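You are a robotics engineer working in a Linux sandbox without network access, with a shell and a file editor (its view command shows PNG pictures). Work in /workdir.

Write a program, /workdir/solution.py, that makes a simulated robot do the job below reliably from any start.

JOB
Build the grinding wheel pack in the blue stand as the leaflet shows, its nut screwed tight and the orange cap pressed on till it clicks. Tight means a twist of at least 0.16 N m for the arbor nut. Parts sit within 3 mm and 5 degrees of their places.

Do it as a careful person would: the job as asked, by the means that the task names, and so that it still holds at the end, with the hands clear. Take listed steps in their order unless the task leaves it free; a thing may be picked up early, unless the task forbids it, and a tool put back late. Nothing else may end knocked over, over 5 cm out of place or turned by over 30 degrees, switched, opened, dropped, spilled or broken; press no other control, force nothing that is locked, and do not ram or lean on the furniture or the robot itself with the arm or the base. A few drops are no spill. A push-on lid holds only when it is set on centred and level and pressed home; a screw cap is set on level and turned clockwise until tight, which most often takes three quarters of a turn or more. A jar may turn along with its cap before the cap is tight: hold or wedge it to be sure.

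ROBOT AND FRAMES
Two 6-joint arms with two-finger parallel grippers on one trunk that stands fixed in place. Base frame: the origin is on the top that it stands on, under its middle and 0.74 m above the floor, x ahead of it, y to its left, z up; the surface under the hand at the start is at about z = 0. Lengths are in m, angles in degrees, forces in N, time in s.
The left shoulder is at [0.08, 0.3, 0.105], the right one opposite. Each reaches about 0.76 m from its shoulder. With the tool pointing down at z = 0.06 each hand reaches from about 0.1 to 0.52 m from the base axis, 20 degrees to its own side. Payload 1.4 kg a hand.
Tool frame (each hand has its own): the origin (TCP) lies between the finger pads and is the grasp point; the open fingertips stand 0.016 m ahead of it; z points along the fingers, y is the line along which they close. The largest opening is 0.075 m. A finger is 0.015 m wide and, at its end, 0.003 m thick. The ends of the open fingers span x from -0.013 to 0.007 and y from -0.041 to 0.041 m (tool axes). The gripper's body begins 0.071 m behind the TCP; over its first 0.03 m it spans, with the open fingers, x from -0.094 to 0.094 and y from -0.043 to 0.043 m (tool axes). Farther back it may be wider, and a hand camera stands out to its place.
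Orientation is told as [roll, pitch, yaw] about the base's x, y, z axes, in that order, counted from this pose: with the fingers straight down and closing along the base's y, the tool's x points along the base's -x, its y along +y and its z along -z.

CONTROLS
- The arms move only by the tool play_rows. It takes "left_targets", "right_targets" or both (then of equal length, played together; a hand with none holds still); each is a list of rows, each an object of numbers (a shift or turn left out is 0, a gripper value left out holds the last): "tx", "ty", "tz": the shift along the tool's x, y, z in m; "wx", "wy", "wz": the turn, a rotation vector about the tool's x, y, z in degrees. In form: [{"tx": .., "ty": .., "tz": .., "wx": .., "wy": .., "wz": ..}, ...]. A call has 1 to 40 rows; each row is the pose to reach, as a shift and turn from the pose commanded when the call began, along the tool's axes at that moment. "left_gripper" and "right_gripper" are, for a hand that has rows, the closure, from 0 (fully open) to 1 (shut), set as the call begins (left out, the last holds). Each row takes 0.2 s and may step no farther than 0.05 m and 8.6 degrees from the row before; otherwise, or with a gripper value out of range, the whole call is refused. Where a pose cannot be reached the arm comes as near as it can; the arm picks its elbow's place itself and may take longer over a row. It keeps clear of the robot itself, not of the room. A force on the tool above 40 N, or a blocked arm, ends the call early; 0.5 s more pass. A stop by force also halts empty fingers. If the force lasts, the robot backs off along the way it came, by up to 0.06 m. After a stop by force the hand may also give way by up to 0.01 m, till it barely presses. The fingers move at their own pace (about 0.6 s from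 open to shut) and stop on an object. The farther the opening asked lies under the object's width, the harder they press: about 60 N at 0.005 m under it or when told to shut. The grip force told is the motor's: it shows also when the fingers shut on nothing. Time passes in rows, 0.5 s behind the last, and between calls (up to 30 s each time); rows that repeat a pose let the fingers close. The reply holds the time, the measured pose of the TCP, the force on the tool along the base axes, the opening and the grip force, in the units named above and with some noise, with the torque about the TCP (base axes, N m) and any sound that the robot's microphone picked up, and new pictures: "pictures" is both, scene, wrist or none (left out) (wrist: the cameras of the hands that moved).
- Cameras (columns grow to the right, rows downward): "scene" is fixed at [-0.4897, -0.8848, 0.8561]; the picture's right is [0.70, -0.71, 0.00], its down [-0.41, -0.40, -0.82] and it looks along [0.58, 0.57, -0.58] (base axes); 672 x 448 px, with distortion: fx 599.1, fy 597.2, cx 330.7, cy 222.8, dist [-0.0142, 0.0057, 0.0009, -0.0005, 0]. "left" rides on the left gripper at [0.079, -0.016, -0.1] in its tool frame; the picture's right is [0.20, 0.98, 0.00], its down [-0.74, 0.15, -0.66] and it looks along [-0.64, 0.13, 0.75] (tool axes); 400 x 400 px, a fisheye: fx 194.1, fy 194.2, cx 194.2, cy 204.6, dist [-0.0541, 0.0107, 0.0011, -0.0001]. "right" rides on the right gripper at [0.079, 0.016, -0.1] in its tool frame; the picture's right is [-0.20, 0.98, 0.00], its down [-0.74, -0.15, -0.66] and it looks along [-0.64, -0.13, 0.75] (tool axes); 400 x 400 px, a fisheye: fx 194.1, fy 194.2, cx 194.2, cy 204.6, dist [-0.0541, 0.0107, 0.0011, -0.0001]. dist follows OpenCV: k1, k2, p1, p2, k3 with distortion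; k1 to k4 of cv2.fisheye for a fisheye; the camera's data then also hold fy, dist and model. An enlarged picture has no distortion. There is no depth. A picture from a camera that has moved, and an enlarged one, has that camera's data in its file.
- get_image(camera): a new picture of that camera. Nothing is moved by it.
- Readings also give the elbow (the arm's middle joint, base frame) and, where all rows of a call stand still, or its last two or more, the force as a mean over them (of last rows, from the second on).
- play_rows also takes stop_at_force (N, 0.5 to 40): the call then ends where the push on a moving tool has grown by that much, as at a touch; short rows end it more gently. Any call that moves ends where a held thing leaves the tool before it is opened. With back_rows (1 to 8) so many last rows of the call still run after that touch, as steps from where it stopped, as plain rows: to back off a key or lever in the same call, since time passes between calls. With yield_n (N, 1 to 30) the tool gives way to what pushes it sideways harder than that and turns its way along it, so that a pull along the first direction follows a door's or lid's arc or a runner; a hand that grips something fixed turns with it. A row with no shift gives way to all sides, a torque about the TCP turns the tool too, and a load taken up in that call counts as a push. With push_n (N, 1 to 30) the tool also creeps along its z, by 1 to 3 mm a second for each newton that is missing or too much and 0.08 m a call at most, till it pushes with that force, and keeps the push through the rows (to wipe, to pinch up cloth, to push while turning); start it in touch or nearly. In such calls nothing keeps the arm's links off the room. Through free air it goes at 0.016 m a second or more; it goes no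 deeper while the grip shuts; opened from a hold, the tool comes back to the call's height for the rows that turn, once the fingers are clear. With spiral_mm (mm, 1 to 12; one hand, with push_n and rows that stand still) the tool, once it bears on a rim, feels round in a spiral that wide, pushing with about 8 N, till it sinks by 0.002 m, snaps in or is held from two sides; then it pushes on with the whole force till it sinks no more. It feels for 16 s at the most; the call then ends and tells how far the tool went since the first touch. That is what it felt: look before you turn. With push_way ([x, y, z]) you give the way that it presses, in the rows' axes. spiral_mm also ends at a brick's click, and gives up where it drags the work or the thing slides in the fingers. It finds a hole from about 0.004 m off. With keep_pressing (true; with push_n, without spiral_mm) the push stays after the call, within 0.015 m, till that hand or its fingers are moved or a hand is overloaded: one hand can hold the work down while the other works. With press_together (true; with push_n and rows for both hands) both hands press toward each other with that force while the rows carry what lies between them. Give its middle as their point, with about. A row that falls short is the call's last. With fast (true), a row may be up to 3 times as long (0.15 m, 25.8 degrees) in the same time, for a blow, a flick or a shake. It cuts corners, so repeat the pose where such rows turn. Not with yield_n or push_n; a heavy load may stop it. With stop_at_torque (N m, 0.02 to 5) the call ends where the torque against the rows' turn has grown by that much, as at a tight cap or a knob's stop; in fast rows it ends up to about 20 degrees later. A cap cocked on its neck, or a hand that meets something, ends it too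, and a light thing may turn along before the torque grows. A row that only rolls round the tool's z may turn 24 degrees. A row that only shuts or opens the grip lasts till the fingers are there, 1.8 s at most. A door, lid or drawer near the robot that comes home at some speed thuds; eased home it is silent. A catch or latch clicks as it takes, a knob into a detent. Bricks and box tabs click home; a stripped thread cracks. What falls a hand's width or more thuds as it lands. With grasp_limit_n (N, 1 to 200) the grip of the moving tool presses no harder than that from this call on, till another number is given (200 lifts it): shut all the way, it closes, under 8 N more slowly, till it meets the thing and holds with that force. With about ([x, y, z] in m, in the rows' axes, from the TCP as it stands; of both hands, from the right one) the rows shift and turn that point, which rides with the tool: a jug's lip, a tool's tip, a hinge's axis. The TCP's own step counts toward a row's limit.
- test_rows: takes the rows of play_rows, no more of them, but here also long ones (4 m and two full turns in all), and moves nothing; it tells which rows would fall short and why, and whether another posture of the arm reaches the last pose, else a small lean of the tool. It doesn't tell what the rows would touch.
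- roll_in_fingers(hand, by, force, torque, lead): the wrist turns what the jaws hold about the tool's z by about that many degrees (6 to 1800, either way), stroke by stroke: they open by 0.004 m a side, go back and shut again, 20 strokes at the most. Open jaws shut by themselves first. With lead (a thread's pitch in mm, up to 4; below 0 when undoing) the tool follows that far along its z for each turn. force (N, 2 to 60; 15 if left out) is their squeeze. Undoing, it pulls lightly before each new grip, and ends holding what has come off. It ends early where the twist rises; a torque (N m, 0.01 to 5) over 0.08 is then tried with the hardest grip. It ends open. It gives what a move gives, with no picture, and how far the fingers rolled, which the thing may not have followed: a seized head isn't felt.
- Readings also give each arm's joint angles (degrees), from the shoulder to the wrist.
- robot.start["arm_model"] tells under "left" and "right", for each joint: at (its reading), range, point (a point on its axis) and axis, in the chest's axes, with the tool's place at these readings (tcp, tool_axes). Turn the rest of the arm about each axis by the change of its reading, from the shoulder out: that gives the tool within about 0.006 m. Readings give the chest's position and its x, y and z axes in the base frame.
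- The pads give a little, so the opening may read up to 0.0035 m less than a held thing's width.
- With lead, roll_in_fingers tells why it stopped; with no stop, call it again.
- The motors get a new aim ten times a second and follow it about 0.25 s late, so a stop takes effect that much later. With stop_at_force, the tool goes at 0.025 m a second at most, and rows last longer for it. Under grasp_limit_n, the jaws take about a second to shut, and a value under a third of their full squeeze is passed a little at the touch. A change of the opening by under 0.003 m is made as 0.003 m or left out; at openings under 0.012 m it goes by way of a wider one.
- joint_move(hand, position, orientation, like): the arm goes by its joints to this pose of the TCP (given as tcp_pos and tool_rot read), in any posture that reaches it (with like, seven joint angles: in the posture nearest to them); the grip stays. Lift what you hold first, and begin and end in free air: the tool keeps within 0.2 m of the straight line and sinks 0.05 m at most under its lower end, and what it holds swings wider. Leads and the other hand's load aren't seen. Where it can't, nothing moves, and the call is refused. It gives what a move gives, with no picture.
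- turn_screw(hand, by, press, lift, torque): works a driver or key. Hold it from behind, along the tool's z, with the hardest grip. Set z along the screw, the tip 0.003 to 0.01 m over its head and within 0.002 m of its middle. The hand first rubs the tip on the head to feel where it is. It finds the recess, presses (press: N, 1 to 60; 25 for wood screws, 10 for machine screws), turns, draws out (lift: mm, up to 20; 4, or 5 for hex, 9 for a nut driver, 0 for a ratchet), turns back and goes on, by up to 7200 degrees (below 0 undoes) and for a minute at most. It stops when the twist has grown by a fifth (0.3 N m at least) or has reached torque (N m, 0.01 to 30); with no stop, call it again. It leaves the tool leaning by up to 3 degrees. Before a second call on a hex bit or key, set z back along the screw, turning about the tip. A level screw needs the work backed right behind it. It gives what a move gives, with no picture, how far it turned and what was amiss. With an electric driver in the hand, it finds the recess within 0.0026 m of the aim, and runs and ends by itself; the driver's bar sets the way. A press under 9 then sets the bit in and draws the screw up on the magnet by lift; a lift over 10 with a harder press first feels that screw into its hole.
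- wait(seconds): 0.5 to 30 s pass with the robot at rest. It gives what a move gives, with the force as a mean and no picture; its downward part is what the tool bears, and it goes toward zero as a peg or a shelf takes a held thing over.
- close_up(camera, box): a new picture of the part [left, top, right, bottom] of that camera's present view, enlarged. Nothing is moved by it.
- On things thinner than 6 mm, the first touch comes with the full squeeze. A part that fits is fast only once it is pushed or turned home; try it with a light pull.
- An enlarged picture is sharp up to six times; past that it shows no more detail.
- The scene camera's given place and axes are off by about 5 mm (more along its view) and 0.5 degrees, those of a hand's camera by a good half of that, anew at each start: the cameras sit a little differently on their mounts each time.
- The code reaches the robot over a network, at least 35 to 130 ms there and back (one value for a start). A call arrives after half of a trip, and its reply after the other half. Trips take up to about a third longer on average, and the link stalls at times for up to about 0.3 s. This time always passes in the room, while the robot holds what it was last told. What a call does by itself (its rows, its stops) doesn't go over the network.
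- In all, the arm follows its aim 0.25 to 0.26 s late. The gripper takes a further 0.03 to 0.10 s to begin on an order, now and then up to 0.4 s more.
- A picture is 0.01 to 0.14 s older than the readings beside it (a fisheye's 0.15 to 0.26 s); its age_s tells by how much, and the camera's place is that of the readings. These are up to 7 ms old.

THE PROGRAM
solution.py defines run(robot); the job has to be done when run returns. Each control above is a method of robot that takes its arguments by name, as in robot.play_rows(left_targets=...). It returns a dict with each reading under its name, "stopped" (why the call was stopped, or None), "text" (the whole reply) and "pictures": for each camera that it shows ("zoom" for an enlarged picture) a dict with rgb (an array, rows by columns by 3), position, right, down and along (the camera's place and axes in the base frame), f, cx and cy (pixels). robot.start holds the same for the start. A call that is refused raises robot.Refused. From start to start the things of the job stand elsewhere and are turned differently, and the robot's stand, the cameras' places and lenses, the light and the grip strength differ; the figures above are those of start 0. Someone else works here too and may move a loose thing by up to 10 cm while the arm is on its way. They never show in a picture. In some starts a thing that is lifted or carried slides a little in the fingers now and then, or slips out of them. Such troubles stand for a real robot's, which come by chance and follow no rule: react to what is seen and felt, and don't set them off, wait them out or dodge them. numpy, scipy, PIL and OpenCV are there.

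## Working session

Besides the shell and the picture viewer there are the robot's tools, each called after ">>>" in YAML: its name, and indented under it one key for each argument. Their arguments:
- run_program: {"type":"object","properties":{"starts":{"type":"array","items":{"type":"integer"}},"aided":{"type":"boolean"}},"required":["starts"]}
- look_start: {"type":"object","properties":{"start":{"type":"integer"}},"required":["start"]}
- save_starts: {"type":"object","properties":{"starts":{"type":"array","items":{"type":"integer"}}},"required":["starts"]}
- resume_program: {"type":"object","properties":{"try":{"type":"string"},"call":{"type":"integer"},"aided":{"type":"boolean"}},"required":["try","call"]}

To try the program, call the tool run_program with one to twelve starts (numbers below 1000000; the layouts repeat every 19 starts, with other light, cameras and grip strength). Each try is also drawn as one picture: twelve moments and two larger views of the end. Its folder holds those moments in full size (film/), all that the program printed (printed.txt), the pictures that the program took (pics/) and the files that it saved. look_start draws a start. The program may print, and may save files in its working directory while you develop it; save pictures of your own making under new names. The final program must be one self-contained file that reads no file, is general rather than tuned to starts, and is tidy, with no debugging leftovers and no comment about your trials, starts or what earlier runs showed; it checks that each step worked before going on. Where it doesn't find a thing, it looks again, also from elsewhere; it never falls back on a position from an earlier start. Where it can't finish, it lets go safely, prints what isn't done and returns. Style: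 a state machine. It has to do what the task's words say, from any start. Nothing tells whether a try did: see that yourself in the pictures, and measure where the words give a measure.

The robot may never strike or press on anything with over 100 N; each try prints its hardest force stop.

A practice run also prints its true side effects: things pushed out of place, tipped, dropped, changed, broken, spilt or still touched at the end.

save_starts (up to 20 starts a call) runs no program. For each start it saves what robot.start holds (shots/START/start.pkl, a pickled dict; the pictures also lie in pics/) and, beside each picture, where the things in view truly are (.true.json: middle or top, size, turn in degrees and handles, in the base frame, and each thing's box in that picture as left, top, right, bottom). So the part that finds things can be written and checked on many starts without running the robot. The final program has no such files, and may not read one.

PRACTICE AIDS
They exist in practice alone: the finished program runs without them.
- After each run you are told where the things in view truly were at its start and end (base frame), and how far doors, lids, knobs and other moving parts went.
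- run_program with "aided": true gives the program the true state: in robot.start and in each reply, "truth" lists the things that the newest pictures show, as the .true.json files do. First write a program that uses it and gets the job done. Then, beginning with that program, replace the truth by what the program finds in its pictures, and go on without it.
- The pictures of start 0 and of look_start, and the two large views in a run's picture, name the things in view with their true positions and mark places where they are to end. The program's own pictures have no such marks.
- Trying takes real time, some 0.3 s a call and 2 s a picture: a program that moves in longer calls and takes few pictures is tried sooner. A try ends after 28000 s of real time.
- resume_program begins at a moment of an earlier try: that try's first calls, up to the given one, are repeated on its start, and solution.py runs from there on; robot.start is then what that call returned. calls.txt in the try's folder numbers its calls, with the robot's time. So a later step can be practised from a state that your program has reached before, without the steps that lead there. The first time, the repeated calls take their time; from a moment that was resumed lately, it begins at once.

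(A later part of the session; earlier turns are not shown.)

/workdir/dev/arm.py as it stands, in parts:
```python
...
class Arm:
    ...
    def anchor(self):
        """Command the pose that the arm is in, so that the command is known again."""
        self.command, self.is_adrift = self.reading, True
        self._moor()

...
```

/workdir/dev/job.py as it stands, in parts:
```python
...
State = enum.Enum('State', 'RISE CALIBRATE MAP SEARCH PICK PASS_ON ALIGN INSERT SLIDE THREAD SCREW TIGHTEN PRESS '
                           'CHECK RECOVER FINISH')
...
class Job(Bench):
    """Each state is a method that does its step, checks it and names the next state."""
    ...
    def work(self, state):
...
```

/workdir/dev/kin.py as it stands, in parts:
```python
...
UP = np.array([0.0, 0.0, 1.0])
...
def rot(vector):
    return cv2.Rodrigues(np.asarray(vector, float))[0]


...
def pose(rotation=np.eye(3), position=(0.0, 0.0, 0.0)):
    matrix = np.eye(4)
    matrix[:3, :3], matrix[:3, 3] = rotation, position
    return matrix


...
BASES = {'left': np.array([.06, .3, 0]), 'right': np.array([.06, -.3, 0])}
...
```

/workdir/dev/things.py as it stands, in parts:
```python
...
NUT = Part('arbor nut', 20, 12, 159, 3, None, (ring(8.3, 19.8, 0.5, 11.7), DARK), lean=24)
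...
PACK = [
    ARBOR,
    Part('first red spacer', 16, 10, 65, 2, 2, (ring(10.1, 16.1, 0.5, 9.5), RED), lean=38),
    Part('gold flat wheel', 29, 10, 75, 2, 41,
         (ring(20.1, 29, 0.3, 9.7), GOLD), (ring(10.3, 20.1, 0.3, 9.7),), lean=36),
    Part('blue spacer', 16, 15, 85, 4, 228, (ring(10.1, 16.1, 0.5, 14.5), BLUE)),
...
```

```bash
cd /workdir/runs/054_start123; ls; head -c 1500 calls.txt; echo; sed -n 400,425p calls.txt | cut -c1-250; ls pics | head; cat pics/419*.json; cat /tmp/nut.py; cat /workdir/dev/res.py /workdir/dev/mkres.py
```

```text
calls.txt
film
film.png
pics
printed.txt
solution.py
1 2.4 s play_rows
2 3.2 s joint_move
3 5.8 s play_rows
4 6.6 s joint_move
5 9.4 s play_rows
6 9.4 s get_image
7 12.1 s close_up
8 17.1 s play_rows
9 19.9 s play_rows
10 19.9 s get_image
11 23.0 s close_up
12 28.4 s play_rows
13 35.4 s play_rows
14 35.5 s close_up
15 35.8 s close_up
16 40.0 s play_rows
17 40.0 s close_up
18 40.5 s close_up
19 43.4 s play_rows
20 43.5 s close_up
21 46.7 s play_rows
22 46.8 s close_up
23 49.4 s play_rows
24 49.5 s close_up
25 56.2 s play_rows
26 60.6 s play_rows
27 60.7 s close_up
28 61.4 s close_up
29 65.6 s play_rows
30 65.7 s close_up
31 66.3 s close_up
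32 69.4 s play_rows
33 69.5 s close_up
34 72.8 s play_rows
35 72.8 s close_up
36 75.6 s play_rows
37 75.6 s close_up
38 81.4 s play_rows
39 87.6 s play_rows
40 87.6 s get_image
41 90.5 s play_rows
42 90.5 s get_image
43 93.1 s play_rows
44 93.1 s get_image
45 95.1 s play_rows
46 97.3 s play_rows
47 97.4 s get_image
48 100.0 s play_rows
49 100.0 s get_image
50 102.6 s play_rows
51 102.7 s get_image
52 105.3 s play_rows
53 105.3 s get_image
54 108.0 s play_rows
55 108.0 s get_image
56 125.9 s play_rows
57 130.7 s play_rows
58 130.8 s get_image
59 131.3 s close_up
60 131.6 s close_up
61 133.3 s close_up
62 134.4 s close_up
63 134.8 s close_up
64 135.2 s close_up
65 138.1 s play_rows
66 138.1 s get_image
67 138.5 s close_up
68 138.9 s close_up
69 140.4 s close_up
70 141.1 s close_up
71 143.9 s play_rows
72 144.0 s get_image
73 144.2 s close_up
74 145.0 s close_up
75 147.0 s play_rows
76 149.4 s pl
400 704.2 s get_image
401 704.3 s close_up
402 708.6 s play_rows
403 708.6 s get_image
404 708.8 s close_up
405 715.5 s play_rows
406 717.3 s play_rows
407 720.5 s test_rows
408 728.9 s play_rows
409 729.0 s close_up
410 731.4 s test_rows
411 734.2 s play_rows
412 736.2 s play_rows
413 736.2 s close_up
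414 738.1 s play_rows
415 740.7 s play_rows
416 740.8 s get_image
417 740.9 s close_up
418 749.1 s play_rows
419 753.0 s play_rows
420 753.0 s get_image
421 753.2 s close_up
422 757.6 s play_rows
423 757.6 s get_image
424 757.8 s close_up
425 762.2 s play_rows
000_left.json
000_left.png
000_right.json
000_right.png
000_scene.json
000_scene.png
007_left.json
007_left.png
008_zoom.json
008_zoom.png
{"position": [0.2548, 0.1371, 0.1119], "right": [0.9813, 0.1516, -0.1187], "down": [0.1672, -0.3654, 0.9157], "along": [0.0954, -0.9184, -0.384], "f": 576.7, "cx": 186.9, "cy": 439.8, "age_s": 0.185}import json,glob,os,sys
exec(open('/workdir/solution.py').read())
d='/workdir/runs/054_start123'
for f in sorted(glob.glob(d+'/pics/*zoom.json')):
    k=int(os.path.basename(f)[:3])
    if k<386: continue
    j=json.load(open(f)); j['rgb']=cv2.imread(f[:-4]+'png')[...,::-1]; V=View(j); V.covers=[(PALM,pose(position=[0,0,-1]))]
    e,a=V.frame[:3,3],V.frame[:3,2]
    if e[2]>.2 and k>440: continue
    g=pose(position=e+a*(0.012-e[2])/a[2]-UP*.006)
    fit=locate_part(V,NUT,g,spread([.012,.012,.01],.3))
    grid=np.stack(np.meshgrid(*(np.linspace(0,s-1,50) for s in V.size)),-1); sh=np.isfinite(depths(NUT.solids,inverse(V.frame)@fit.placed,V.rays(grid.reshape(-1,2)))[0])
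    c=V.sample(grid).reshape(-1,3)[sh]
    if len(c): print(k,'m %.2f share %.2f'%(fit.match,colour_share(V,NUT,fit.placed)),np.round(fit.placed[:3,3]*1000),'rgb',np.median(c,0).round(),'chroma',np.percentile(np.ptp(c,axis=1),[25,50,75]).round())

def _run(robot):
    _G['n']=331
    job=_undump('eJztWwlUU9e6RkYFtU51wClVa22FGAIIQWVjrUbligJqqYoY4MBJDAkmAWSyiAJiU2vhKOp1wrEtWrFaR3THEbXOgPOIKKggdahjW98+w04CSQD72vvWeutmsTiHf/9n/98/7Ok7Ic12URSwYj5amwi5mtLajFaGU5lU4MezqVSqn9ZOpQxXaijSzt8KCbW2ElWMmgql+pFIf6gqxqBJ2pH2qF0tjSQora2ciNIwF4WaQqq2E6VEglGvNqrocNSsUCoIiutYLU1CD3ZUxMXEJvLDIpQqgh8TJ9dIJSqVJJHStgxTERFKhVqjiovQULmU1o7RpLQOikhWJRf1lEENaxZOZVFBVD//Zv7WGRTZVWsXqUmMJehHrKXeVPY8ttVG22wwFRAQMPot+jC//K00VHj2sDYLm7HxwFcKibV2UcoIiZwincnutBWyp7GNPlrrKKOeyX5m+3WnP8NIvyj6M4L0Y/q1jyAUGhVhoWN39BhWZx7PlbKP2cUoIwk5cj5KqiaJRDrikVK1xkw3tmw3vDdTYo78+VMB/Gh1duHt+xlggGJtsyK7IOA6rNvD8oHOkOnWVqOUR5rrxN82k+km7fr5VtlXbp2ARzp1ub74ZCUomBJZ7TS2AgTt6pHxMLAUZL8+8OC1uBaMXjvNye7NEaDYbSPMHwkB0aU8pNPOc2D29L6PV87Lge39+BdmbqoAW7rJPvpgehUssmvXARw9yZWipc+vgEuGShKDYjYahU8ZT6jogqSxo2IiOwZq7aJVEqmCEvs1P3OqDV3Y1mEKVBtx4VpH2r+wGGWcwmyo9F66Pag5nXrwOFgntZt3a3UlXDy0XHFwSQUMWTrNoRnYDn4blVkeGVILwL5+bYZHHgJbjiwPqHymA2l37okmPVwI7zidmv6sjQcsCLm/RuxwFzqsS9fe7lEFqgoih7r/sBs2yUt7QqVSIt9MgXZmc6oLmbm4/eZbObAs/ZFo3qcqOLrT6V29v1wCo4N9kn1PbYOKfWPiO+2MAxsK//jsUk8CzFlQtGHA2O6DrnU6s2hC0QhQc4E/fvyDaeDPzp+0atXaA55K5CX3nxUOKiqHX9y79pO9n42b+WHyo0gQ2+JfO8j3BoNj089VPegdBnT+7W0ueQQDn7Ks7DXHp4LEPj9TgYtDQNai/H2KiAi4ImfIg83Jk+CL3UtFc866gzH2Ixy3h0rh/iMTexUeToLSsh2qhAVDWTdtI1WSaHP172/PZmPaiNdn4/s+SIVVe6wG/FicCDfu6TV5FW8edCruHtzNcxVccya0Y7YwG3a49KT9S8ks+ENNwRlhWQZQwNmb7s1JB6IVQWtG3JwNHIaQq9pnUkATsX6bUrYICHXRbg/HLuRgxEpUGipAa0s2NgSGN0sOXD3jAhz7wc/87TvughueedVRGytg2uxBPZMrU8HPXQ62/DS5GiRYfd9vnct14DGn/7zSczOglXfp8YO3ncFnUT5rP1p3HsRuSdmUpSiHGf4D77ebUQUXjfpqYcCYnCYOARURK09k5lIHtUYZG0tE0uA1xEwNFdLCxspKI40hwtQ+PE9PAd/DkZ6OwzQRsWGxSiSbLOB7enl4ufAEfDd3oTt9FXi4u4VyakqlPEyl1DB6Hi48VzcRX0RfvPkenAr9o1RFEEjFi+9Ot/EH0r2IuPYEFZqMUEeqGXG0jivqn9ZCFzfGGDYVJVVEE6qwaEmsDy32dBex8miVFHmkwkYQTFYuU0oVGp5EES0naDcQIqELb6A7a1zgwhMOpH97IfdceCIWvIAv5IwR8nBlAuOUu8CDwSEUCrirECFSSaPJukFyE4nYLjy8PBk9D2+RXs8QJeQ9guEq9KLNunp48/WdGcVJSOsIuGB5YAUzgRKxgWLjZeipbqS8PDm5SaQEXEO9ULl6utGhoZMo4oIlEtJovEQ0MG8R35t2gT8QGzRES+AmcmMD6eHtzfjg6cElmsdYUfMkcrkygSfhaeJUCp4kXBmn4WlIgkfH6CM1L4mnjKKzJRSwEOhrqGMESag1PBRqqUaqVLCWBFx9cFc3AW2IVZTMZPyYzLgh4H6FujCPufDc6guwNBStDPbsWEALwmxmEXXXtjQeD/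RuRgzKIx4P5U3WiYGu1uNCvuSuGGxo62H7YLSW0LaqMyxY9ctL6c8ysc79HrNAi3VC5hqF1XHqGXW/7qxhMXzFPQeqT9KfU4S2rcmIYR6BK3cFPszosUsM5ybdFv/YIVkMuBtC+169wUOJQcGS4vJ0v13adqbjB7XuZq1ytoxLg4Un5OD5jWVRifFsI/bzwTeBq7mbiZwL8Dh7Q2iNxhcbnZL4sEubC1aJwUmXwSur4VZ0E3PkgnfmFyg6dYYZq34841el9LNoMbzBxlAMzlx9lvX77j6EtnXd0caG5ikHVzcojcWkG9mSi2brugOPda8ZDnoJTsNznKx2puOQtbHTcUjs2ouORnnYjd1tU39Ioghv4yqrvZlhSenDic2ZZEA3Cnsi5OrJkIHP23PJCeaS4zdRzflvi4vIyWjQsjHNXfB0jKxjDzE8Q2diwr/F4MKOH1Mnyp8RWv67DV02hlM5ODruBoW67ghmzToPLH/YbZir0c2eK7t/+2LbWVQlhoFM6zLqv3K96r3FNwTdrJea6NVtNtEjCK0dOihoSNoQvUbaKugNo9ZJogpXqnhqjUQRSen33gyS87o57RR5X4vh0fszS/94ukMM8r4ee3NQ5CSCO5owWgfoUgisNrrZyNYJobVJlCRQYt1ENpFoKZbKNWjXqXWMUirp0ooNS6LqOoUfjaNPT6u0rVHRKCJRUfEYlBSZXw/Yse2ikDbhKKJTPUFKzbcEuZZRWIfnB/3NoRenL3fM6k+Q68W6oaw1coO/FbmR0V+KR0Nxf+uWo/ZMxfYdVUQkTx0riSDM2MZB2fd0x/D8Ewew7dXhY84//v53oxs8SdG2g3T1bRdtau7W936iGEAU2W6bmmPb70WjXRcvSi7R8BJIAp1sLDq/HffPAtj8k2vribZdjG6MAfQycZ4bp2Lw88FvpvT77RAG4BQujyMseo+N72Tiam3Z+wXsZEEb9wsyMc7Z1M/H2HjbaBVBKHjhRDwhb8z/vb3O3p02NBtD2IQDqr+Zl6spks16zfgfapKA3Tj5XCaalHxseytb9E1Kvt/ktPq2C1GxD4ldp08Ctt0mNk4VKyd4EXGxjXmvO/zv9XeCX1rO/rekqpB3eDmDgODVR8BVHRq+J+iul2AErRIJZhpsLAD4MYsBWJzFjCkm+CNM8q/DaofqBqBluEqiVvMSJOgs38DYO0QPPd0cbH0tnedXV41u0tj+GeuRfvWtH8Klf5h2ZkwJtt6CnRQVcRps+jae3PbhsM7ERWVpyjGuuin1HTdMeVgNV52GVBGSSF4EWkM52zoeneLxYniaW3cNXrG2l63aH4/yYXRjNOh0AZZtYzU84plS44UrJapIbLwUu7MVRyCFGyac8bO4hI/incp8FgVjfGL9kjcYx2o442yl1bM+ip7ZU8Xw8ptK+VfDFht5Zsn6CjZBjPXPLVvHapx1BzkhiZIT+nyXT7TtjBIjhoeZQuqNCt2+z/UBzqux4St0WFBsADsQAhCU3+i57DljeEL9WcZgGKtxhu0j49QaoxKnE/umUgzK7gSjJauT0ZrrEKFUKVhmh90pXGJHPnqIdqVzrhhM4+qCadb3cEXB9GGIHdP8C7PSeaJm/DSeKJjm0/GMY2jfidZV1CAGS7hCpTcSzNItBluYDIZonZQJirD68MoGOKMMH0c4GatBYjDOGF4j6M93Y8oM7dHwTMNNaGzzWfz0NVyfuHNC20IuJdRhylhCgSCeovcTQ9AeVts8VhqBtnRoq5VKxWkd6FGGdhZmeA17lksSFNTkxxweVQoLSBu1budjMGi4klxz7DHsd/1l3NQXZXDB28cuspJ46OOQ0y/olpJlIWzqHj5Q0mJi6K2VZTOHPUYs6JFeCrcJ264Ud38MprwZMT9w06/QUbO27H7wRZjZ5YHvq7DJsLUkKrXz4HmMmbhw0opsUZdoJltp7Zg9L0W+h1rbGFo7kB0DyU7m+dSPLNC7pItl/tUcbUt6vRtfS/oamFrS739H0pLihsipwrGXP1+dXQxiN5Tm9blRCfqFCkvyUipAB3D02s9zS8GBN6sGWalrwRRig3fG5ENQ/qyTbODHeyHDzlqdh2kvnTdc75oD5AU5iX0PVoAtlGvKiZAq+KH97EXDvmoaP0sGyNxRcMmxoRQZSGcjSOzXNmIrvRqTwTQPS45vyIVZL/ovz+x7ArbuFtt/+YpK6ND5i5GrqQqYdr2EiBRvB92FKz7wCq4FX1cIvn2y7xCUuB5yHNb3ABz3RDhx+YGFoIvLJqfj5R4wyeO7N3vt7sL3tM8kPrwqsDxVvv9eetPIV3KyZdb1hfDEoepzc+HVf7/vczInAb59e7HY02spvJd8s9OjCbmwaIX7KOu3a8CIh8KPenb7CUyf06f2mstdnx3rfWb8MW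Uo6NJStky0WgIqrAuznF6NBY5lKTUrawhQEn31/RvXnQdRf/q/kHUiQEbld/FeaYFgfNLRyzGy0WDA9zMW+Qm+AGML197+JCwc3M+xcth/LhR8d/POk09rpoLuLzx/T948CmxpcVIKXeTwQJV8Zv/0LrDPmjZrqn+LAO9/9XaL+1wh6194Q4SrbnWz3Wc/zIRHNs4fMUs7Dz7w6l3r3mkJ/NEmOul50nJ45arvjswcCk6t8frgqNXXMH/utiNF1fNAyI7ssM1DMsFzB/LgvdkLQZ/C97OolDxAni7w+fbruYAjaFkE0gBS1lAZLJtD1gyqrYLHTyjWHL91EUZVDCra0/0WTMvf9cudTXGAP/jEicKCq3DTKartgSvV4M6lZnvnrwkAVuPKu2oGt4cDXkwZt9HxOhg/tu21V89/AeWTuyf6rH8IU5Z36/rD9KbRrOQM8wSrnTHBKvTiu5sSrMKBDGXoLhCxzKGbpym96saniTWhO83ACfXkqRFpKOC7cVSWK+rKPLlKc7csZcgYFAjNc6tenu9Erbq6MWSmm4gmUVm60J2mC73dmXuG73UzoVZpFAJvllMVeYlYstBdZIFbFXHcqocHG6KBXg2SqwKWXBWYIVfdWHKVjqa7gTM1JVfdPAzhdBO+M7fqZolbFWCC3NvArXox3Kobw62K3pFbZdTejVx1/z8nV9OSmKXPHLnKbQPFoOToxlq0GUU7LvZQY55cfYzJVS/MSzpwByZz5Kr+TKvfdsISrG6BXNWfW+D3+DxMNUCuYnLvL5Gr8CWHSuceZULtBXP+jddxkokc/QeeYhfqk6swbfFeer+Fgtnml4+nruyKdo0b/jVgTvJoC+Tq4qB9gwe2FcMbU749FzDoFNrk5l7Pe95/eqPkKsY9kr0xT65ioIY06JpjVtIiuYrZM0PG9nO79b9AruoTYJlcxXyp0ITe/tyF41SD2TMVykAi58ZfI1cHvOPYZdnVaX5crP/Lrv4T7KosFe1HTQhW2ZdI2gjHKpuNdSzTrLI5zejUcUyrbC76y99KloEfNMu3soiMWTdzaOqzrgY0lrk3Dg3HvZqgMcvAsmhMSNiGAoR5WAMky1QsB6mXhQCZ5WRZSHVo2YbgYGa2oQhhRoCFg/lZEzhmWVoWjhmitiFQmKs1gLJM13IxCrWQNrO8bdOKqD572/QiwhyuCRqzTC6LxpTMbQgT5nMbqiLM1HCYOFbXBJNZbpfFVI/ebQgQfrihIGGSl0vZCAt1ZJbtZQHVJXwbGvmY8zXgsUz7cng45tcEj1n+l8VjRAEbwJQzpKBMnyQDC9zQpFivniebB2OYpo0ZYa6ejUhhAxrLvLABjWVqmEMTYD5VBjTGHDGLBlOWRkn6L2v5z7CWhuFRhx03RN4yQW6oAcscOVcDn5uf0ww1YEyWc6uQ8asCIzgW3xY0BAe/CeDgTGwMjv7NQT1SV2ZNc2wWidazefPfuxBRDbcvUKkPvS2Ft2rOZt3I3QiO7UhYYjf8GOymnuF9fU8I3CnqU9VLu4GhFmUtaEh4Upc5NmhAPqtlr91F1bDv7HaX1YfLYNG4uA+DJy4D4y5M60IePgKrckZ0z/LJhdGPe7Zw7rMZskwu2slJVDEU6aS1Y/eJDVFAv0c1T2vxthZ0997SKzjqGz1lU1H4dnmhugTLIdbD7R+8Oix4QhVbYPp+bYT6MeixXwyUzJSa+xKmAaa/OrPKDpm3jVfaX0MwW7bf6nyaPxVgmH1OtXUqJr6BI7cGC5sjvRSXAadapQVBDFMwOFqVHj8Vnor7/opDiyDw9eEi5ze0O9+JR288ym/aFwLtSYKhww3fNbGlDx1Gf9sz9ct+ebsBbw4oMwtdK2rBePtc3xUdftZbfwAmOI5bW4rlEOvhdsmNgeBf0640FvS0pngT2mC856ip6c1QfKbtoDreGN8bbAoaMzO/6hv48f3l83p0uKiXCzYM8Jz3Zy2wSd5PicNzQdfw1ctWvH8LcvpYDrd1Obw6+49asPD5je5PVs5pUrwlmQ1CnL+pZ8ZQZLpl5YCD1h8s0nc5fdbVsoKIMiyHWA+38wVHdlzLLLQA4V2DmEmhOYN710fnvSHEqnGTjkajILy8A1yGHlmqT2OPTgcdXxM3sRxgPdzuGP1nLx/10b8l7RL9ahvK/IOB3adyZcR0+t8GGkJez5L+U6Qiv61JOQPqW8J351c5D7je54LFWDPfaN+1smlEsQk+G3aa7Dyvw4/i20lzgW5US+v+WTv0vdJPZWdRsynSSuZsbWX1F50MuJ2EDJyz6CTLyf3TTqZxTk6LHHRz7Nc7/24nfbOHTrt79vz/byf5bs03dZtUatHJXq4/rajd+J9ykr1u/7ud7HH59IvgO2UWnew7R3cif/h/ysmF8so33z/+6e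92sjX9qlR+0aKT6e1oL+sH4Z9y0uqHx+fHhBf+3U5afykr0uResugkH82t9rP/aSdZ52LBNNH2Y/H7t5g6iU5C8kT6mw/0VwOk/i0a8Tb+pxVHXdDqNqH6im/a9t5g3/3RqVfvLIO8dULvQ7Xlernm/NwF8WgL8mBe9aFbM7JAeU67XZ7SfVgfy+GDub0mrP29FhReXBxVmZDcNG+l/o6NwAyztX/7OzKveZz82aObv+z/8pdQ61d7JoPxfW+c/SzwgF6eJ/u0rBbpbYxMHBDwfixI3vzhDDDkDOT0ISeHzxUjS6vpHedJ6cqXK8Y2CWYcOsRJ1JowNYEOcWx0mzcC2/ruwdC3yIzPAXLvpM6HfadePrA7PnEUaH6+ld2iGSV6+aTxb10uIb1ukqHpbX0ToXdB6Cb+98WQ04ecHEwRHZx/EekdHz6icFvgoaZG17oRmDc+WPa4lDa/+HXZ0pia/UvK79j1A0kgKm/kyR/nlujly1vWlD9EeifLl+TLfp0Bvllfsujat8WQ04ecHCbxs0p1SK/vVd6D+LxtTYVp3whMojq56BXqVk529CuK2OfbZeYzm5V2keBR+CPXg4oSvfxfZ6SX/kB693zzhkpSPod9Bnfqeiu6GHL6kJODrXvvUi+Q3mc1zYWfBMKmwrRtBGZufvonf6Jux4VNzTu1aI/v9vyTZ2p+mADGF8YnvIor0csXFiS8pt35KrZ4Q25+BHSalCeojiuGnD7k5KD3mNd9XiK99N4pJeS23U2FSY98WTaa79B9s0Ygp4k6H0t9XQsyWonHuBd9CG3O3+p5/8gaeOq5KGVnaolevr1815AfEBTf3nZui+emw6mSj7WhqcVYH8uBR7dzdv1Qf747K5b0/sHS7t4Esk0jMHNc96U8QuazDn70o//tX/ZL457Jwb5YaN9ZvW3kzBK9/KnPJRFdAHklTsvf2zAJbq4RdY6YUQw5fSwHGeSiHXQ9/77dPUdQ9nNTYTo0AnPFGepTugBSBQUw9Lv1vi/vJXlfd54ArPv1WjpRU6KX7x0te0Lrrb84devw6ePgsVXaCPmcYsjpQ04OQpzfetDu9Nw1qjZVpmsqTLtGYD7ZE9KWnpxuPXR+DVPy97dYL8hZdDcAFnetCC3/skQv/0L1YicNc2TXyty8bkFwnboyZUtmMeT0sRz4u447TsMcKVp78s9jRU2F2dh6/MnNMW2Pom7tq+0+T+fd2q9dlPbTkxmzQI9LXl/mJJXo5Yfv70qnSYTcCsf1/k+ngflz4y66qYohpw85OXx0zJ46gPRCzo+L/bBkybusULKFaDjFaR2Y/6clIplDG+cAN8a4uZYrZW6u4FLBTXBc/bCLB/NiUcp0RR//xCqJOpY+/vUjnfDi3Vlrr46QyCUqKhcFZFjzla9mXlDHl0GkFkTJqugBjqQXHiY/vX/6CqgrxV4wUj0xokHbBHTyjJJI5cgybTdYI9EQtF1/uwykqXXQqJRx4XKC0jJvb9l302pejFStJiIZkYE/17aKl0gVaFWUqOg3svQ7SgepOiwKLZVUdlw4/38AEBgLGA==',robot); state=State['PICK']
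    for k,v in dict(height=0.,turn=0.,failed=None,trouble='',vain_searches=0,is_fast=False).items(): job.__dict__.setdefault(k,v)
    return job.work(state)
    while state is not State.FINISH: state=getattr(job,state.name.lower())()
def _work(s,state):
    arm=s.arm
    def show(tag): print(tag,arm.reply['time_s'],'cmd',np.degrees(arm.command),'read',np.degrees(arm.reading),arm.reply['left_joint angles'],arm.reply['left_tcp_pos'])
    def waits():
        for k in range(2): arm._read(arm.robot.wait(seconds=.5)); show(' w')
    show('start'); print(np.degrees(bend(arm.errors,arm.q)),np.degrees(arm.drag)); waits()
    _pl=Arm.play
    def pl(a,c,*x,**k): print(np.degrees(np.array(c))[:,1:4].T); _pl(a,c,*x,**k)
    Arm.play=pl
    for dz in (.03,-.025):
        arm.glide(raised(arm.tool,dz)); show('glide'); waits()
Job.work=_work
import sys,pickle,glob
d=sorted(glob.glob(f'/workdir/runs/{sys.argv[1]}'))[-1]; S=pickle.load(open(d+'/states.pkl','rb')); n=int(sys.argv[2]); name,txt=S[n]
open('res.py','w').write(f"""
def _run(robot):
    _G['n']={n}
    job=_undump({txt!r},robot); state=State[{name.upper()!r}]
    for k,v in dict(catches=0,height=0.,turn=0.,failed=None,trouble='',vain_searches=0,is_fast=False).items(): job.__dict__.setdefault(k,v)
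    return job.work(state)
    while state is not State.FINISH: state=getattr(job,state.name.lower())()
""")
print(d,n,name)
```

```bash
cd /workdir/dev; cat > res2.py <<'EOF'

def _run(robot):
    job=Job(robot); job.mounted=PACK[:9]; job.handled=NUT; job.last_seen[NUT]=pose(position=[.28,.03,0])
    return job.work(State.RISE)
EOF
./build.sh debug.py res2.py; cat build.sh
```

```text
#!/bin/sh
cd /workdir/dev
cat kin.py cam.py shapes.py things.py arm.py room.py $( [ -f see.py ] && echo see.py ) job.py "$@" > ../solution.py
python -c "compile(open('../solution.py').read(),'solution.py','exec')"
```

>>> resume_program:
  try: "054_start123"
  call: 419
  aided: true

```text
start 123: the program ran to its end; ended at 753 s after 0 calls; force stops 0; side effects: none; picture: runs/056_start123/film.png
truly, at the start (base frame, m): arbor stand middle [0.282, -0.077, 0.023], turned -93.0 degrees; grinding arbor middle [0.366, -0.384, 0.087], turned -85.0 degrees; red spacer middle [0.237, -0.308, 0.013], turned 51.0 degrees; gold flat wheel middle [0.377, 0.117, 0.013], turned -180.0 degrees; blue spacer middle [0.337, -0.251, 0.016], turned -146.0 degrees; green bevel wheel middle [0.379, 0.245, 0.014], turned -95.0 degrees; red spacer middle [0.236, -0.381, 0.013], turned 136.0 degrees; purple cup wheel middle [0.283, 0.303, 0.015], turned 177.0 degrees; yellow spacer middle [0.154, -0.5, 0.011], turned -125.0 degrees; brass washer middle [0.396, -0.034, 0.004], turned -89.0 degrees; arbor nut middle [0.263, 0.031, 0.012], turned -92.0 degrees; thread cap middle [0.403, -0.202, 0.013], turned 46.0 degrees; spacer board middle [0.316, -0.303, 0.015], turned -85.0 degrees; wheel board middle [0.33, 0.164, 0.007], turned -95.0 degrees; duster middle [0.286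, 0.442, 0.023], its own corners [[0.331, 0.48, 0.001], [0.387, 0.384, 0.002], [0.283, 0.456, 0.058], [0.262, 0.545, 0.001]], 23% lying open; leaflet middle [0.572, -0.095, 0.133], turned -91.0 degrees
truly, at the end (base frame, m): arbor stand middle [0.282, -0.077, 0.023], turned -93.0 degrees; grinding arbor middle [0.282, -0.077, 0.103], turned -24.0 degrees; gold flat wheel middle [0.282, -0.077, 0.08], turned 161.0 degrees; green bevel wheel middle [0.282, -0.077, 0.106], turned -144.0 degrees; purple cup wheel middle [0.283, -0.077, 0.131], turned 39.0 degrees; yellow spacer middle [0.282, -0.077, 0.139], turned -5.0 degrees; brass washer middle [0.282, -0.077, 0.154], turned -93.0 degrees; arbor nut middle [0.266, 0.021, 0.01], turned -87.0 degrees; wheel board middle [0.329, 0.163, 0.007], turned -95.0 degrees; leaflet middle [0.572, -0.095, 0.133], turned -91.0 degrees; spacer board middle [0.316, -0.303, 0.015], turned -85.0 degrees; duster middle [0.286, 0.442, 0.023], its own corners [[0.331, 0.48, 0.001], [0.387, 0.384, 0.002], [0.283, 0.456, 0.058], [0.262, 0.545, 0.001]], 23% lying open
Traceback (most recent call last):
  File "solution.py", line 2023, in run
    try: _run(_Robot(robot))
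         ~~~~^^^^^^^^^^^^^^^
  File "solution.py", line 2044, in _run
    job=Job(robot); job.mounted=PACK[:9]; job.handled=NUT; job.last_seen[NUT]=pose(position=[.28,.03,0])
  File "solution.py", line 1667, in __init__
    super().__init__(robot)
    ~~~~~~~~~~~~~~~~^^^^^^^
  File "solution.py", line 1270, in __init__
    self.arms = [Arm(robot, side) for side in BASES]
                 ~~~^^^^^^^^^^^^^
  File "solution.py", line 571, in __init__
    self.lens = View(robot.start['pictures'][side])
                     ~~~~~~~~~~~~~~~~~~~~~~~^^^^^^
KeyError: 'left'

calls 0 cpu 0
```

```bash
cd /workdir/dev; sed -n 1,240p arm.py
```

```text
# ---------------------------------------------------------------- one arm

class Setback(Exception):
    """A step did not go as it should."""


class NoWay(Setback):
    """A move was not made, or not all of it, for want of reach or room."""


class Lost(Setback):
    """A part is not where it was believed to be."""


FULL_GAP = 0.075
STIFFNESS = np.array([80.0, 80.0, 80.0, 10.0, 10.0, 10.0])
# How far each joint trails its command, going down and going up, and how that grows with its load.
DRAG = np.radians([[-0.55, -0.5, -1.35, -1.3, -1.15, -0.85], [0.55, 0.65, 1.0, 1.3, 1.15, 0.85]])
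DRAG_GROWTH = np.array([0.0, 0.11, 0.0, 0.0, 0.0, 0.0])
# An arm's errors: the joints' offsets, their give under weight, their backlash, and the camera's seat.
ERROR_MEAN = np.concatenate([np.zeros(6), np.radians([0, .04, .14, 0, .15, 0, .15, .07, .05, .07, .11, .11]),
                             np.zeros(6)])
ERROR_SPREAD = np.concatenate([np.radians([1.5, .8, .8, 2, 2, 3.5, .001, .03, .05, .1, .15, .001] + [.05] * 6),
                               [.004] * 3, [.006] * 3])


def bend(errors, q):
    return errors[:6] + errors[6:12] * own_weight(q)


def true_joints(errors, reading, command):
    return reading + bend(errors, reading) + errors[12:18] * np.clip((reading - command) / DRAG[1], -1, 1)


class Arm:
    """Moves one arm by its true joint angles, leading each joint by as much as its friction holds it back.

    `part` is what the hand holds, `hold` that part's pose in the tool's frame and `load` its pose in the room.
    """

    def __init__(self, robot, side):
        self.robot, self.side = robot, side
        self.lens = View(robot.start['pictures'][side])
        self.told_mount = inverse(read_pose(robot.start, side)) @ self.lens.told
        self.errors, self.drag = ERROR_MEAN.copy(), DRAG.copy()
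        self.part = self.hold = self.other = None
        self.clicks = 0
        self._read(robot.start)
        self.command, self.is_adrift = self.reading, False

    def _read(self, reply):
        self.reply = reply
        self.reading = ik(self.side, read_pose(reply, self.side))
        self.gap = reply[self.side + '_finger_gap']
        self.clicks += any(sound in reply['text'] for sound in ('snap', 'click'))

    @property
    def q(self):
        return true_joints(self.errors, self.reading, self.command)

    @property
    def tool(self):
        return fk(self.side, self.q)

    @property
    def load(self):
        return self.tool @ self.hold

    @property
    def mount(self):
        return nudge(self.told_mount, self.errors[18:])

    @property
    def lead(self):
        return self.command + bend(self.errors, self.reading) - self.q - self.strain(self.q)

    def strain(self, q, push=np.zeros(3)):
        """How far the command has to lead to bear the held part and to push it with this force."""
        force, lever = push, np.zeros(3)
        if self.part:
            force, lever = push + UP * self.part.weight, fk(self.side, q)[:3, :3] @ self.hold[:3, 3]
        return np.concatenate([force, np.cross(lever, force)]) @ jacobian(self.side, q) / STIFFNESS

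    def bearing(self, point):
        return float(np.arctan2(*(point - BASES[self.side])[1::-1]))

    def carrying(self, target, turn=0.0):
        return carrying(self.side, self.hold, target, turn)

    def _ask(self, control, **arguments):
        try:
            return getattr(self.robot, control)(**arguments)
        except self.robot.Refused as refusal:
            raise NoWay(str(refusal)) from refusal

    def anchor(self):
        """Command the pose that the arm is in, so that the command is known again."""
        self.command, self.is_adrift = self.reading, True
        self._moor()

    def _moor(self):
        tool = fk(self.side, self.reading)
        with contextlib.suppress(NoWay):
            reply = self._ask('joint_move', hand=self.side, position=tool[:3, 3].tolist(), orientation=euler(tool),
                              like=self.reply[self.side + '_joint angles'])
            self.command, self.is_adrift = self.reading, False
            self._read(reply)

    def _rows(self, commands):
        moves = [inverse(fk(self.side, self.command)) @ fk(self.side, q) for q in commands]
        rows = [[*move[:3, 3].tolist(), *np.degrees(rotvec(move[:3, :3])).tolist()] for move in moves]
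        return {self.side + '_targets': [dict(zip(('tx', 'ty', 'tz', 'wx', 'wy', 'wz'), row)) for row in rows]}

    def can_follow(self, path):
        """Whether the robot would let the arm go this way, and settle at its end from any side."""
        leads = [DRAG[1] * [a, b, c, c, a, a] for a, b, c in itertools.product((1, -1), repeat=3)]
        path = [*path[::-1][::len(path) // 25 + 1][::-1], *(path[-1] + leads)]
        return 'short' not in self._ask('test_rows', **self._rows([q - bend(self.errors, q) for q in path]))['text']

    def play(self, commands, gap=None, **options):
        """Send these joint commands as rows, and check that the arm got through them."""
        steps = []
        for before, after in zip([self.command, *commands], commands):
            steps += joint_line(self.side, before, after, 0.04, np.radians(7))
        if gap is not None:
            options[self.side + '_gripper'] = float(np.clip(1 - gap / FULL_GAP, 0, 1))
        for first in range(0, len(steps), 40):
            reply = self._ask('play_rows', **self._rows(steps[first:first + 40]), **options)
            self._read(reply)
            self.command = steps[first:first + 40][-1]
            if reply['stopped'] or 'leant' in reply['text']:
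                self.other._read(reply)
                self.other.anchor()
                self.anchor()
                raise Setback(reply['stopped'] or 'the arm touched something')
            if 'out of reach' in reply['text']:
                behind = np.abs(self.command - self.reading).max()
                self.anchor()
                if behind > 0.06:
                    raise NoWay('a pose was out of reach')

    def follow(self, path, gap=None, free=True, insist=False, push=np.zeros(3), **options):
        """Go through these joint angles, a row each. A move through free air also teaches the joints' drag."""
        start, lead, commands = self.q, self.lead, []
        held_back = lead * insist
        before_last = [start, *path][-2]
        path = [*path[:-1], *(before_last + share * (path[-1] - before_last) for share in (0.6, 0.9, 1.0))]
        for before, q in zip([start, *path], path):
            drag = self.drag * (1 + DRAG_GROWTH * np.abs(own_weight(q)))
            lead = np.clip(lead + 10 * (q - before), np.minimum(drag[0], held_back), np.maximum(drag[1], held_back))
            commands.append(q + lead - bend(self.errors, q) + self.strain(q, push))
        self.play(commands + commands[-1:], gap, **options)
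        if free and self.is_adrift:
            self._moor()
        elif free:
            sliding = lead / drag >= 1
            self.drag = DRAG * np.clip(self.drag / DRAG * (1 + 0.5 * sliding * (self.lead / drag - 1)), 0.5, 1.6)

    def glide(self, tool, step=0.008, **options):
        self.follow(straight(self.side, self.tool, tool, step), **options)

    def settle(self, tool, across, upright, **options):
        """Close in on a pose until the hand is within these distances of it."""
        for attempt in range(6):
            miss = difference(tool, self.tool)
            is_near = np.hypot(*miss[:2]) < across and abs(miss[2]) < upright
            if is_near and np.linalg.norm(miss[3:]) < max(0.015, 5 * across):
                break
            if attempt and np.linalg.norm(miss[:3]) > 0.004 + 0.012 / attempt:
                raise Setback('something holds the hand back')
            self.glide(tool, insist=True, **options)

    def grip(self, gap, force=200):
        self.play([self.command] * 5, gap, grasp_limit_n=force)

    def _view(self, control, name, **arguments):
        """A picture, taken once the hand has come to rest."""
        for _ in range(4):
            view = View(self._ask(control, camera=self.side, **arguments)['pictures'][name])
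            if np.linalg.norm(difference(view.told, fk(self.side, self.reading) @ self.told_mount)[:3]) < 0.002:
                break
            self._read(self._ask('wait', seconds=0.5))
        view.frame = self.tool @ self.mount
        view.covers = [(fingers(self.gap, 1.0) + PALM, inverse(self.mount))]
        return view

    def picture(self):
        return self._view('get_image', self.side)

    def zoom(self, points):
        """An enlarged picture of these points of the room."""
        return self._view('close_up', 'zoom', box=self.lens.zoom_box(apply(inverse(self.tool @ self.mount), points)))


def lean_of(hold):
    """How far the hand leans when the part that it holds is level."""
    return float(np.arctan2(-hold[0, 2], -hold[2, 2]))


def carrying(side, hold, target, turn):
    """The tool's pose that puts a held part at `target`, the hand turned by `turn` from straight outward."""
    axis, bearing = hold[:3, 2], np.arctan2(*(target[:3, 3] - BASES[side])[1::-1])
    axes = tool_axes(bearing + turn, lean_of(hold))
    axes = swing(axes @ axis, target[:3, 2]) @ axes
    return pose(axes, target[:3, 3] - axes @ hold[:3, 3])


def joint_line(side, start, end, shift, turn):
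    """Even steps of the joints, in each of which the tool moves by less than this shift and turn."""
    halves = np.array([difference(fk(side, (start + end) / 2), fk(side, q)) for q in (start, end)])
    count = 2 * (np.linalg.norm(halves.reshape(2, 2, 3), axis=2) / [shift, turn]).max()
    return list(np.linspace(start, end, int(count) + 2)[1:])


def reach(side, tool):
    q = ik(side, tool)
    if margin(q) < 0.02:
        raise NoWay('a pose is out of reach')
    return q


def straight(side, start, end, step):
    """Joint angles that take the tool along a straight line."""
    change = difference(end, start)
    count = int(max(np.linalg.norm(change[:3]) / step, np.linalg.norm(change[3:]) / 0.07)) + 1
    return [reach(side, nudge(start, change * k / count)) for k in range(1, count + 1)]


# ---------------------------------------------------------------- locating things, and calibrating the arms by them

COARSE_TO_FINE = (20, 12, 6, 3, 1.5, 1)


def spread(shift, turn):
    """The covariance of a pose that may be off by about this shift and turn."""
    return np.diag(np.concatenate([np.broadcast_to(shift, 3), np.broadcast_to(turn, 3)]) ** 2)
```

```bash
cd /workdir/dev; cat > res2.py <<'EOF'

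def _run(robot):
    robot.start=dict(robot.start); robot.start['pictures']={s:robot.get_image(camera=s)['pictures'][s] for s in BASES}
    job=Job(robot); job.mounted=PACK[:9]; job.handled=NUT; job.last_seen[NUT]=pose(position=[.28,.03,0])
    return job.work(State.RISE)
Job.thread=lambda s: State.FINISH
EOF
./build.sh debug.py res2.py
```

```text
(no output)
```

>>> resume_program:
  try: "054_start123"
  call: 419
  aided: true

```text
start 123: the program ran to its end; ended at 755 s after 4 calls; force stops 0; side effects: none; picture: runs/057_start123/film.png
truly, at the start (base frame, m): arbor stand middle [0.282, -0.077, 0.023], turned -93.0 degrees; grinding arbor middle [0.366, -0.384, 0.087], turned -85.0 degrees; red spacer middle [0.237, -0.308, 0.013], turned 51.0 degrees; gold flat wheel middle [0.377, 0.117, 0.013], turned -180.0 degrees; blue spacer middle [0.337, -0.251, 0.016], turned -146.0 degrees; green bevel wheel middle [0.379, 0.245, 0.014], turned -95.0 degrees; red spacer middle [0.236, -0.381, 0.013], turned 136.0 degrees; purple cup wheel middle [0.283, 0.303, 0.015], turned 177.0 degrees; yellow spacer middle [0.154, -0.5, 0.011], turned -125.0 degrees; brass washer middle [0.396, -0.034, 0.004], turned -89.0 degrees; arbor nut middle [0.263, 0.031, 0.012], turned -92.0 degrees; thread cap middle [0.403, -0.202, 0.013], turned 46.0 degrees; spacer board middle [0.316, -0.303, 0.015], turned -85.0 degrees; wheel board middle [0.33, 0.164, 0.007], turned -95.0 degrees; duster middle [0.286, 0.442, 0.023], its own corners [[0.331, 0.48, 0.001], [0.387, 0.384, 0.002], [0.283, 0.456, 0.058], [0.262, 0.545, 0.001]], 23% lying open; leaflet middle [0.572, -0.095, 0.133], turned -91.0 degrees
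truly, at the end (base frame, m): arbor stand middle [0.282, -0.077, 0.023], turned -93.0 degrees; grinding arbor middle [0.282, -0.077, 0.103], turned -24.0 degrees; red spacer middle [0.282, -0.077, 0.117], turned 129.0 degrees; gold flat wheel middle [0.282, -0.077, 0.08], turned 161.0 degrees; blue spacer middle [0.282, -0.077, 0.093], turned -110.0 degrees; green bevel wheel middle [0.282, -0.077, 0.106], turned -144.0 degrees; purple cup wheel middle [0.283, -0.077, 0.131], turned 39.0 degrees; yellow spacer middle [0.282, -0.077, 0.139], turned -5.0 degrees; brass washer middle [0.282, -0.077, 0.154], turned -93.0 degrees; arbor nut middle [0.266, 0.021, 0.01], turned -87.0 degrees; thread cap middle [0.402, -0.202, 0.013], turned 46.0 degrees; wheel board middle [0.329, 0.163, 0.007], turned -95.0 degrees; spacer board middle [0.316, -0.303, 0.015], turned -85.0 degrees; duster middle [0.286, 0.442, 0.023], its own corners [[0.331, 0.48, 0.001], [0.387, 0.384, 0.002], [0.283, 0.456, 0.058], [0.262, 0.545, 0.001]], 23% lying open; leaflet middle [0.572, -0.095, 0.133], turned -91.0 degrees
setback 2 rise arbor nut : a pose is out of reach
Setback with the arbor nut: a pose is out of reach
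on.py", line 1677, in work
    state = getattr(self, state.name.lower())()
  File "solution.py", line 2010, in g
    try: return f(s,*a,**k)
                ~^^^^^^^^^^
  File "solution.py", line 1696, in calibrate
    if any(calibration.see_stand(arm, spot) for spot in stand_spots(self.chart())):
                                                                    ~~~~~~~~~~^^
  File "solution.py", line 1364, in chart
    view.covers.append((PACK_COVER, inverse(view.frame) @ self.stand))
                                    ~~~~~~~~~~~~~~~~~~~~^~~~~~~~~~~~
ValueError: matmul: Input operand 1 does not have enough dimensions (has 0, gufunc core with signature (n?,k),(k,m?)->(n?,m?) requires 1)

calls 4 cpu 0
```

```bash
cd /workdir/dev; cat > res2.py <<'EOF'

def _run(robot):
    robot.start=dict(robot.start); robot.start['pictures']={s:robot.get_image(camera=s)['pictures'][s] for s in BASES}
    job=Job(robot); job.mounted=PACK[:9]; job.handled=NUT; job.last_seen[NUT]=pose(position=[.28,.03,0])
    job.stand=pose(rot(UP*-.05),[.282,-.077,0])
    for a in job.arms: a.anchor()
    return job.work(State.CALIBRATE)
Job.thread=lambda s: State.FINISH
EOF
./build.sh debug.py res2.py
```

```text
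(no output)
```

>>> resume_program:
  try: "054_start123"
  call: 419
  aided: true

```text
start 123: the program ran to its end; ended at 1117 s after 153 calls; force stops 0; side effects: none; picture: runs/058_start123/film.png
truly, at the start (base frame, m): arbor stand middle [0.282, -0.077, 0.023], turned -93.0 degrees; grinding arbor middle [0.366, -0.384, 0.087], turned -85.0 degrees; red spacer middle [0.237, -0.308, 0.013], turned 51.0 degrees; gold flat wheel middle [0.377, 0.117, 0.013], turned -180.0 degrees; blue spacer middle [0.337, -0.251, 0.016], turned -146.0 degrees; green bevel wheel middle [0.379, 0.245, 0.014], turned -95.0 degrees; red spacer middle [0.236, -0.381, 0.013], turned 136.0 degrees; purple cup wheel middle [0.283, 0.303, 0.015], turned 177.0 degrees; yellow spacer middle [0.154, -0.5, 0.011], turned -125.0 degrees; brass washer middle [0.396, -0.034, 0.004], turned -89.0 degrees; arbor nut middle [0.263, 0.031, 0.012], turned -92.0 degrees; thread cap middle [0.403, -0.202, 0.013], turned 46.0 degrees; spacer board middle [0.316, -0.303, 0.015], turned -85.0 degrees; wheel board middle [0.33, 0.164, 0.007], turned -95.0 degrees; duster middle [0.286, 0.442, 0.023], its own corners [[0.331, 0.48, 0.001], [0.387, 0.384, 0.002], [0.283, 0.456, 0.058], [0.262, 0.545, 0.001]], 23% lying open; leaflet middle [0.572, -0.095, 0.133], turned -91.0 degrees
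truly, at the end (base frame, m): arbor stand middle [0.282, -0.077, 0.023], turned -93.0 degrees; grinding arbor middle [0.282, -0.077, 0.103], turned -24.0 degrees; red spacer middle [0.282, -0.077, 0.117], turned 129.0 degrees; gold flat wheel middle [0.282, -0.077, 0.08], turned 161.0 degrees; blue spacer middle [0.282, -0.077, 0.093], turned -110.0 degrees; green bevel wheel middle [0.282, -0.077, 0.106], turned -144.0 degrees; purple cup wheel middle [0.283, -0.077, 0.131], turned 39.0 degrees; yellow spacer middle [0.282, -0.077, 0.139], turned -5.0 degrees; brass washer middle [0.282, -0.077, 0.154], turned -93.0 degrees; arbor nut middle [0.158, 0.005, 0.006], turned -122.0 degrees; thread cap middle [0.402, -0.202, 0.013], turned 46.0 degrees; duster middle [0.286, 0.442, 0.023], its own corners [[0.331, 0.48, 0.001], [0.387, 0.384, 0.002], [0.283, 0.456, 0.058], [0.262, 0.545, 0.001]], 23% lying open; spacer board middle [0.316, -0.303, 0.015], turned -85.0 degrees; wheel board middle [0.329, 0.163, 0.007], turned -95.0 degrees
setback 72 pick arbor nut : the arbor nut is not where it was expected
Setback with the arbor nut: the arbor nut is not where it was expected
setback 92 pick arbor nut : the arbor nut is not where it was expected
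Setback with the arbor nut: the arbor nut is not where it was expected
setback 106 pick arbor nut : the arbor nut is not where it was expected
Setback with the arbor nut: the arbor nut is not where it was expected
Not done (the arbor nut is not where it was expected): arbor nut, orange cap
calls 153 cpu 92
```

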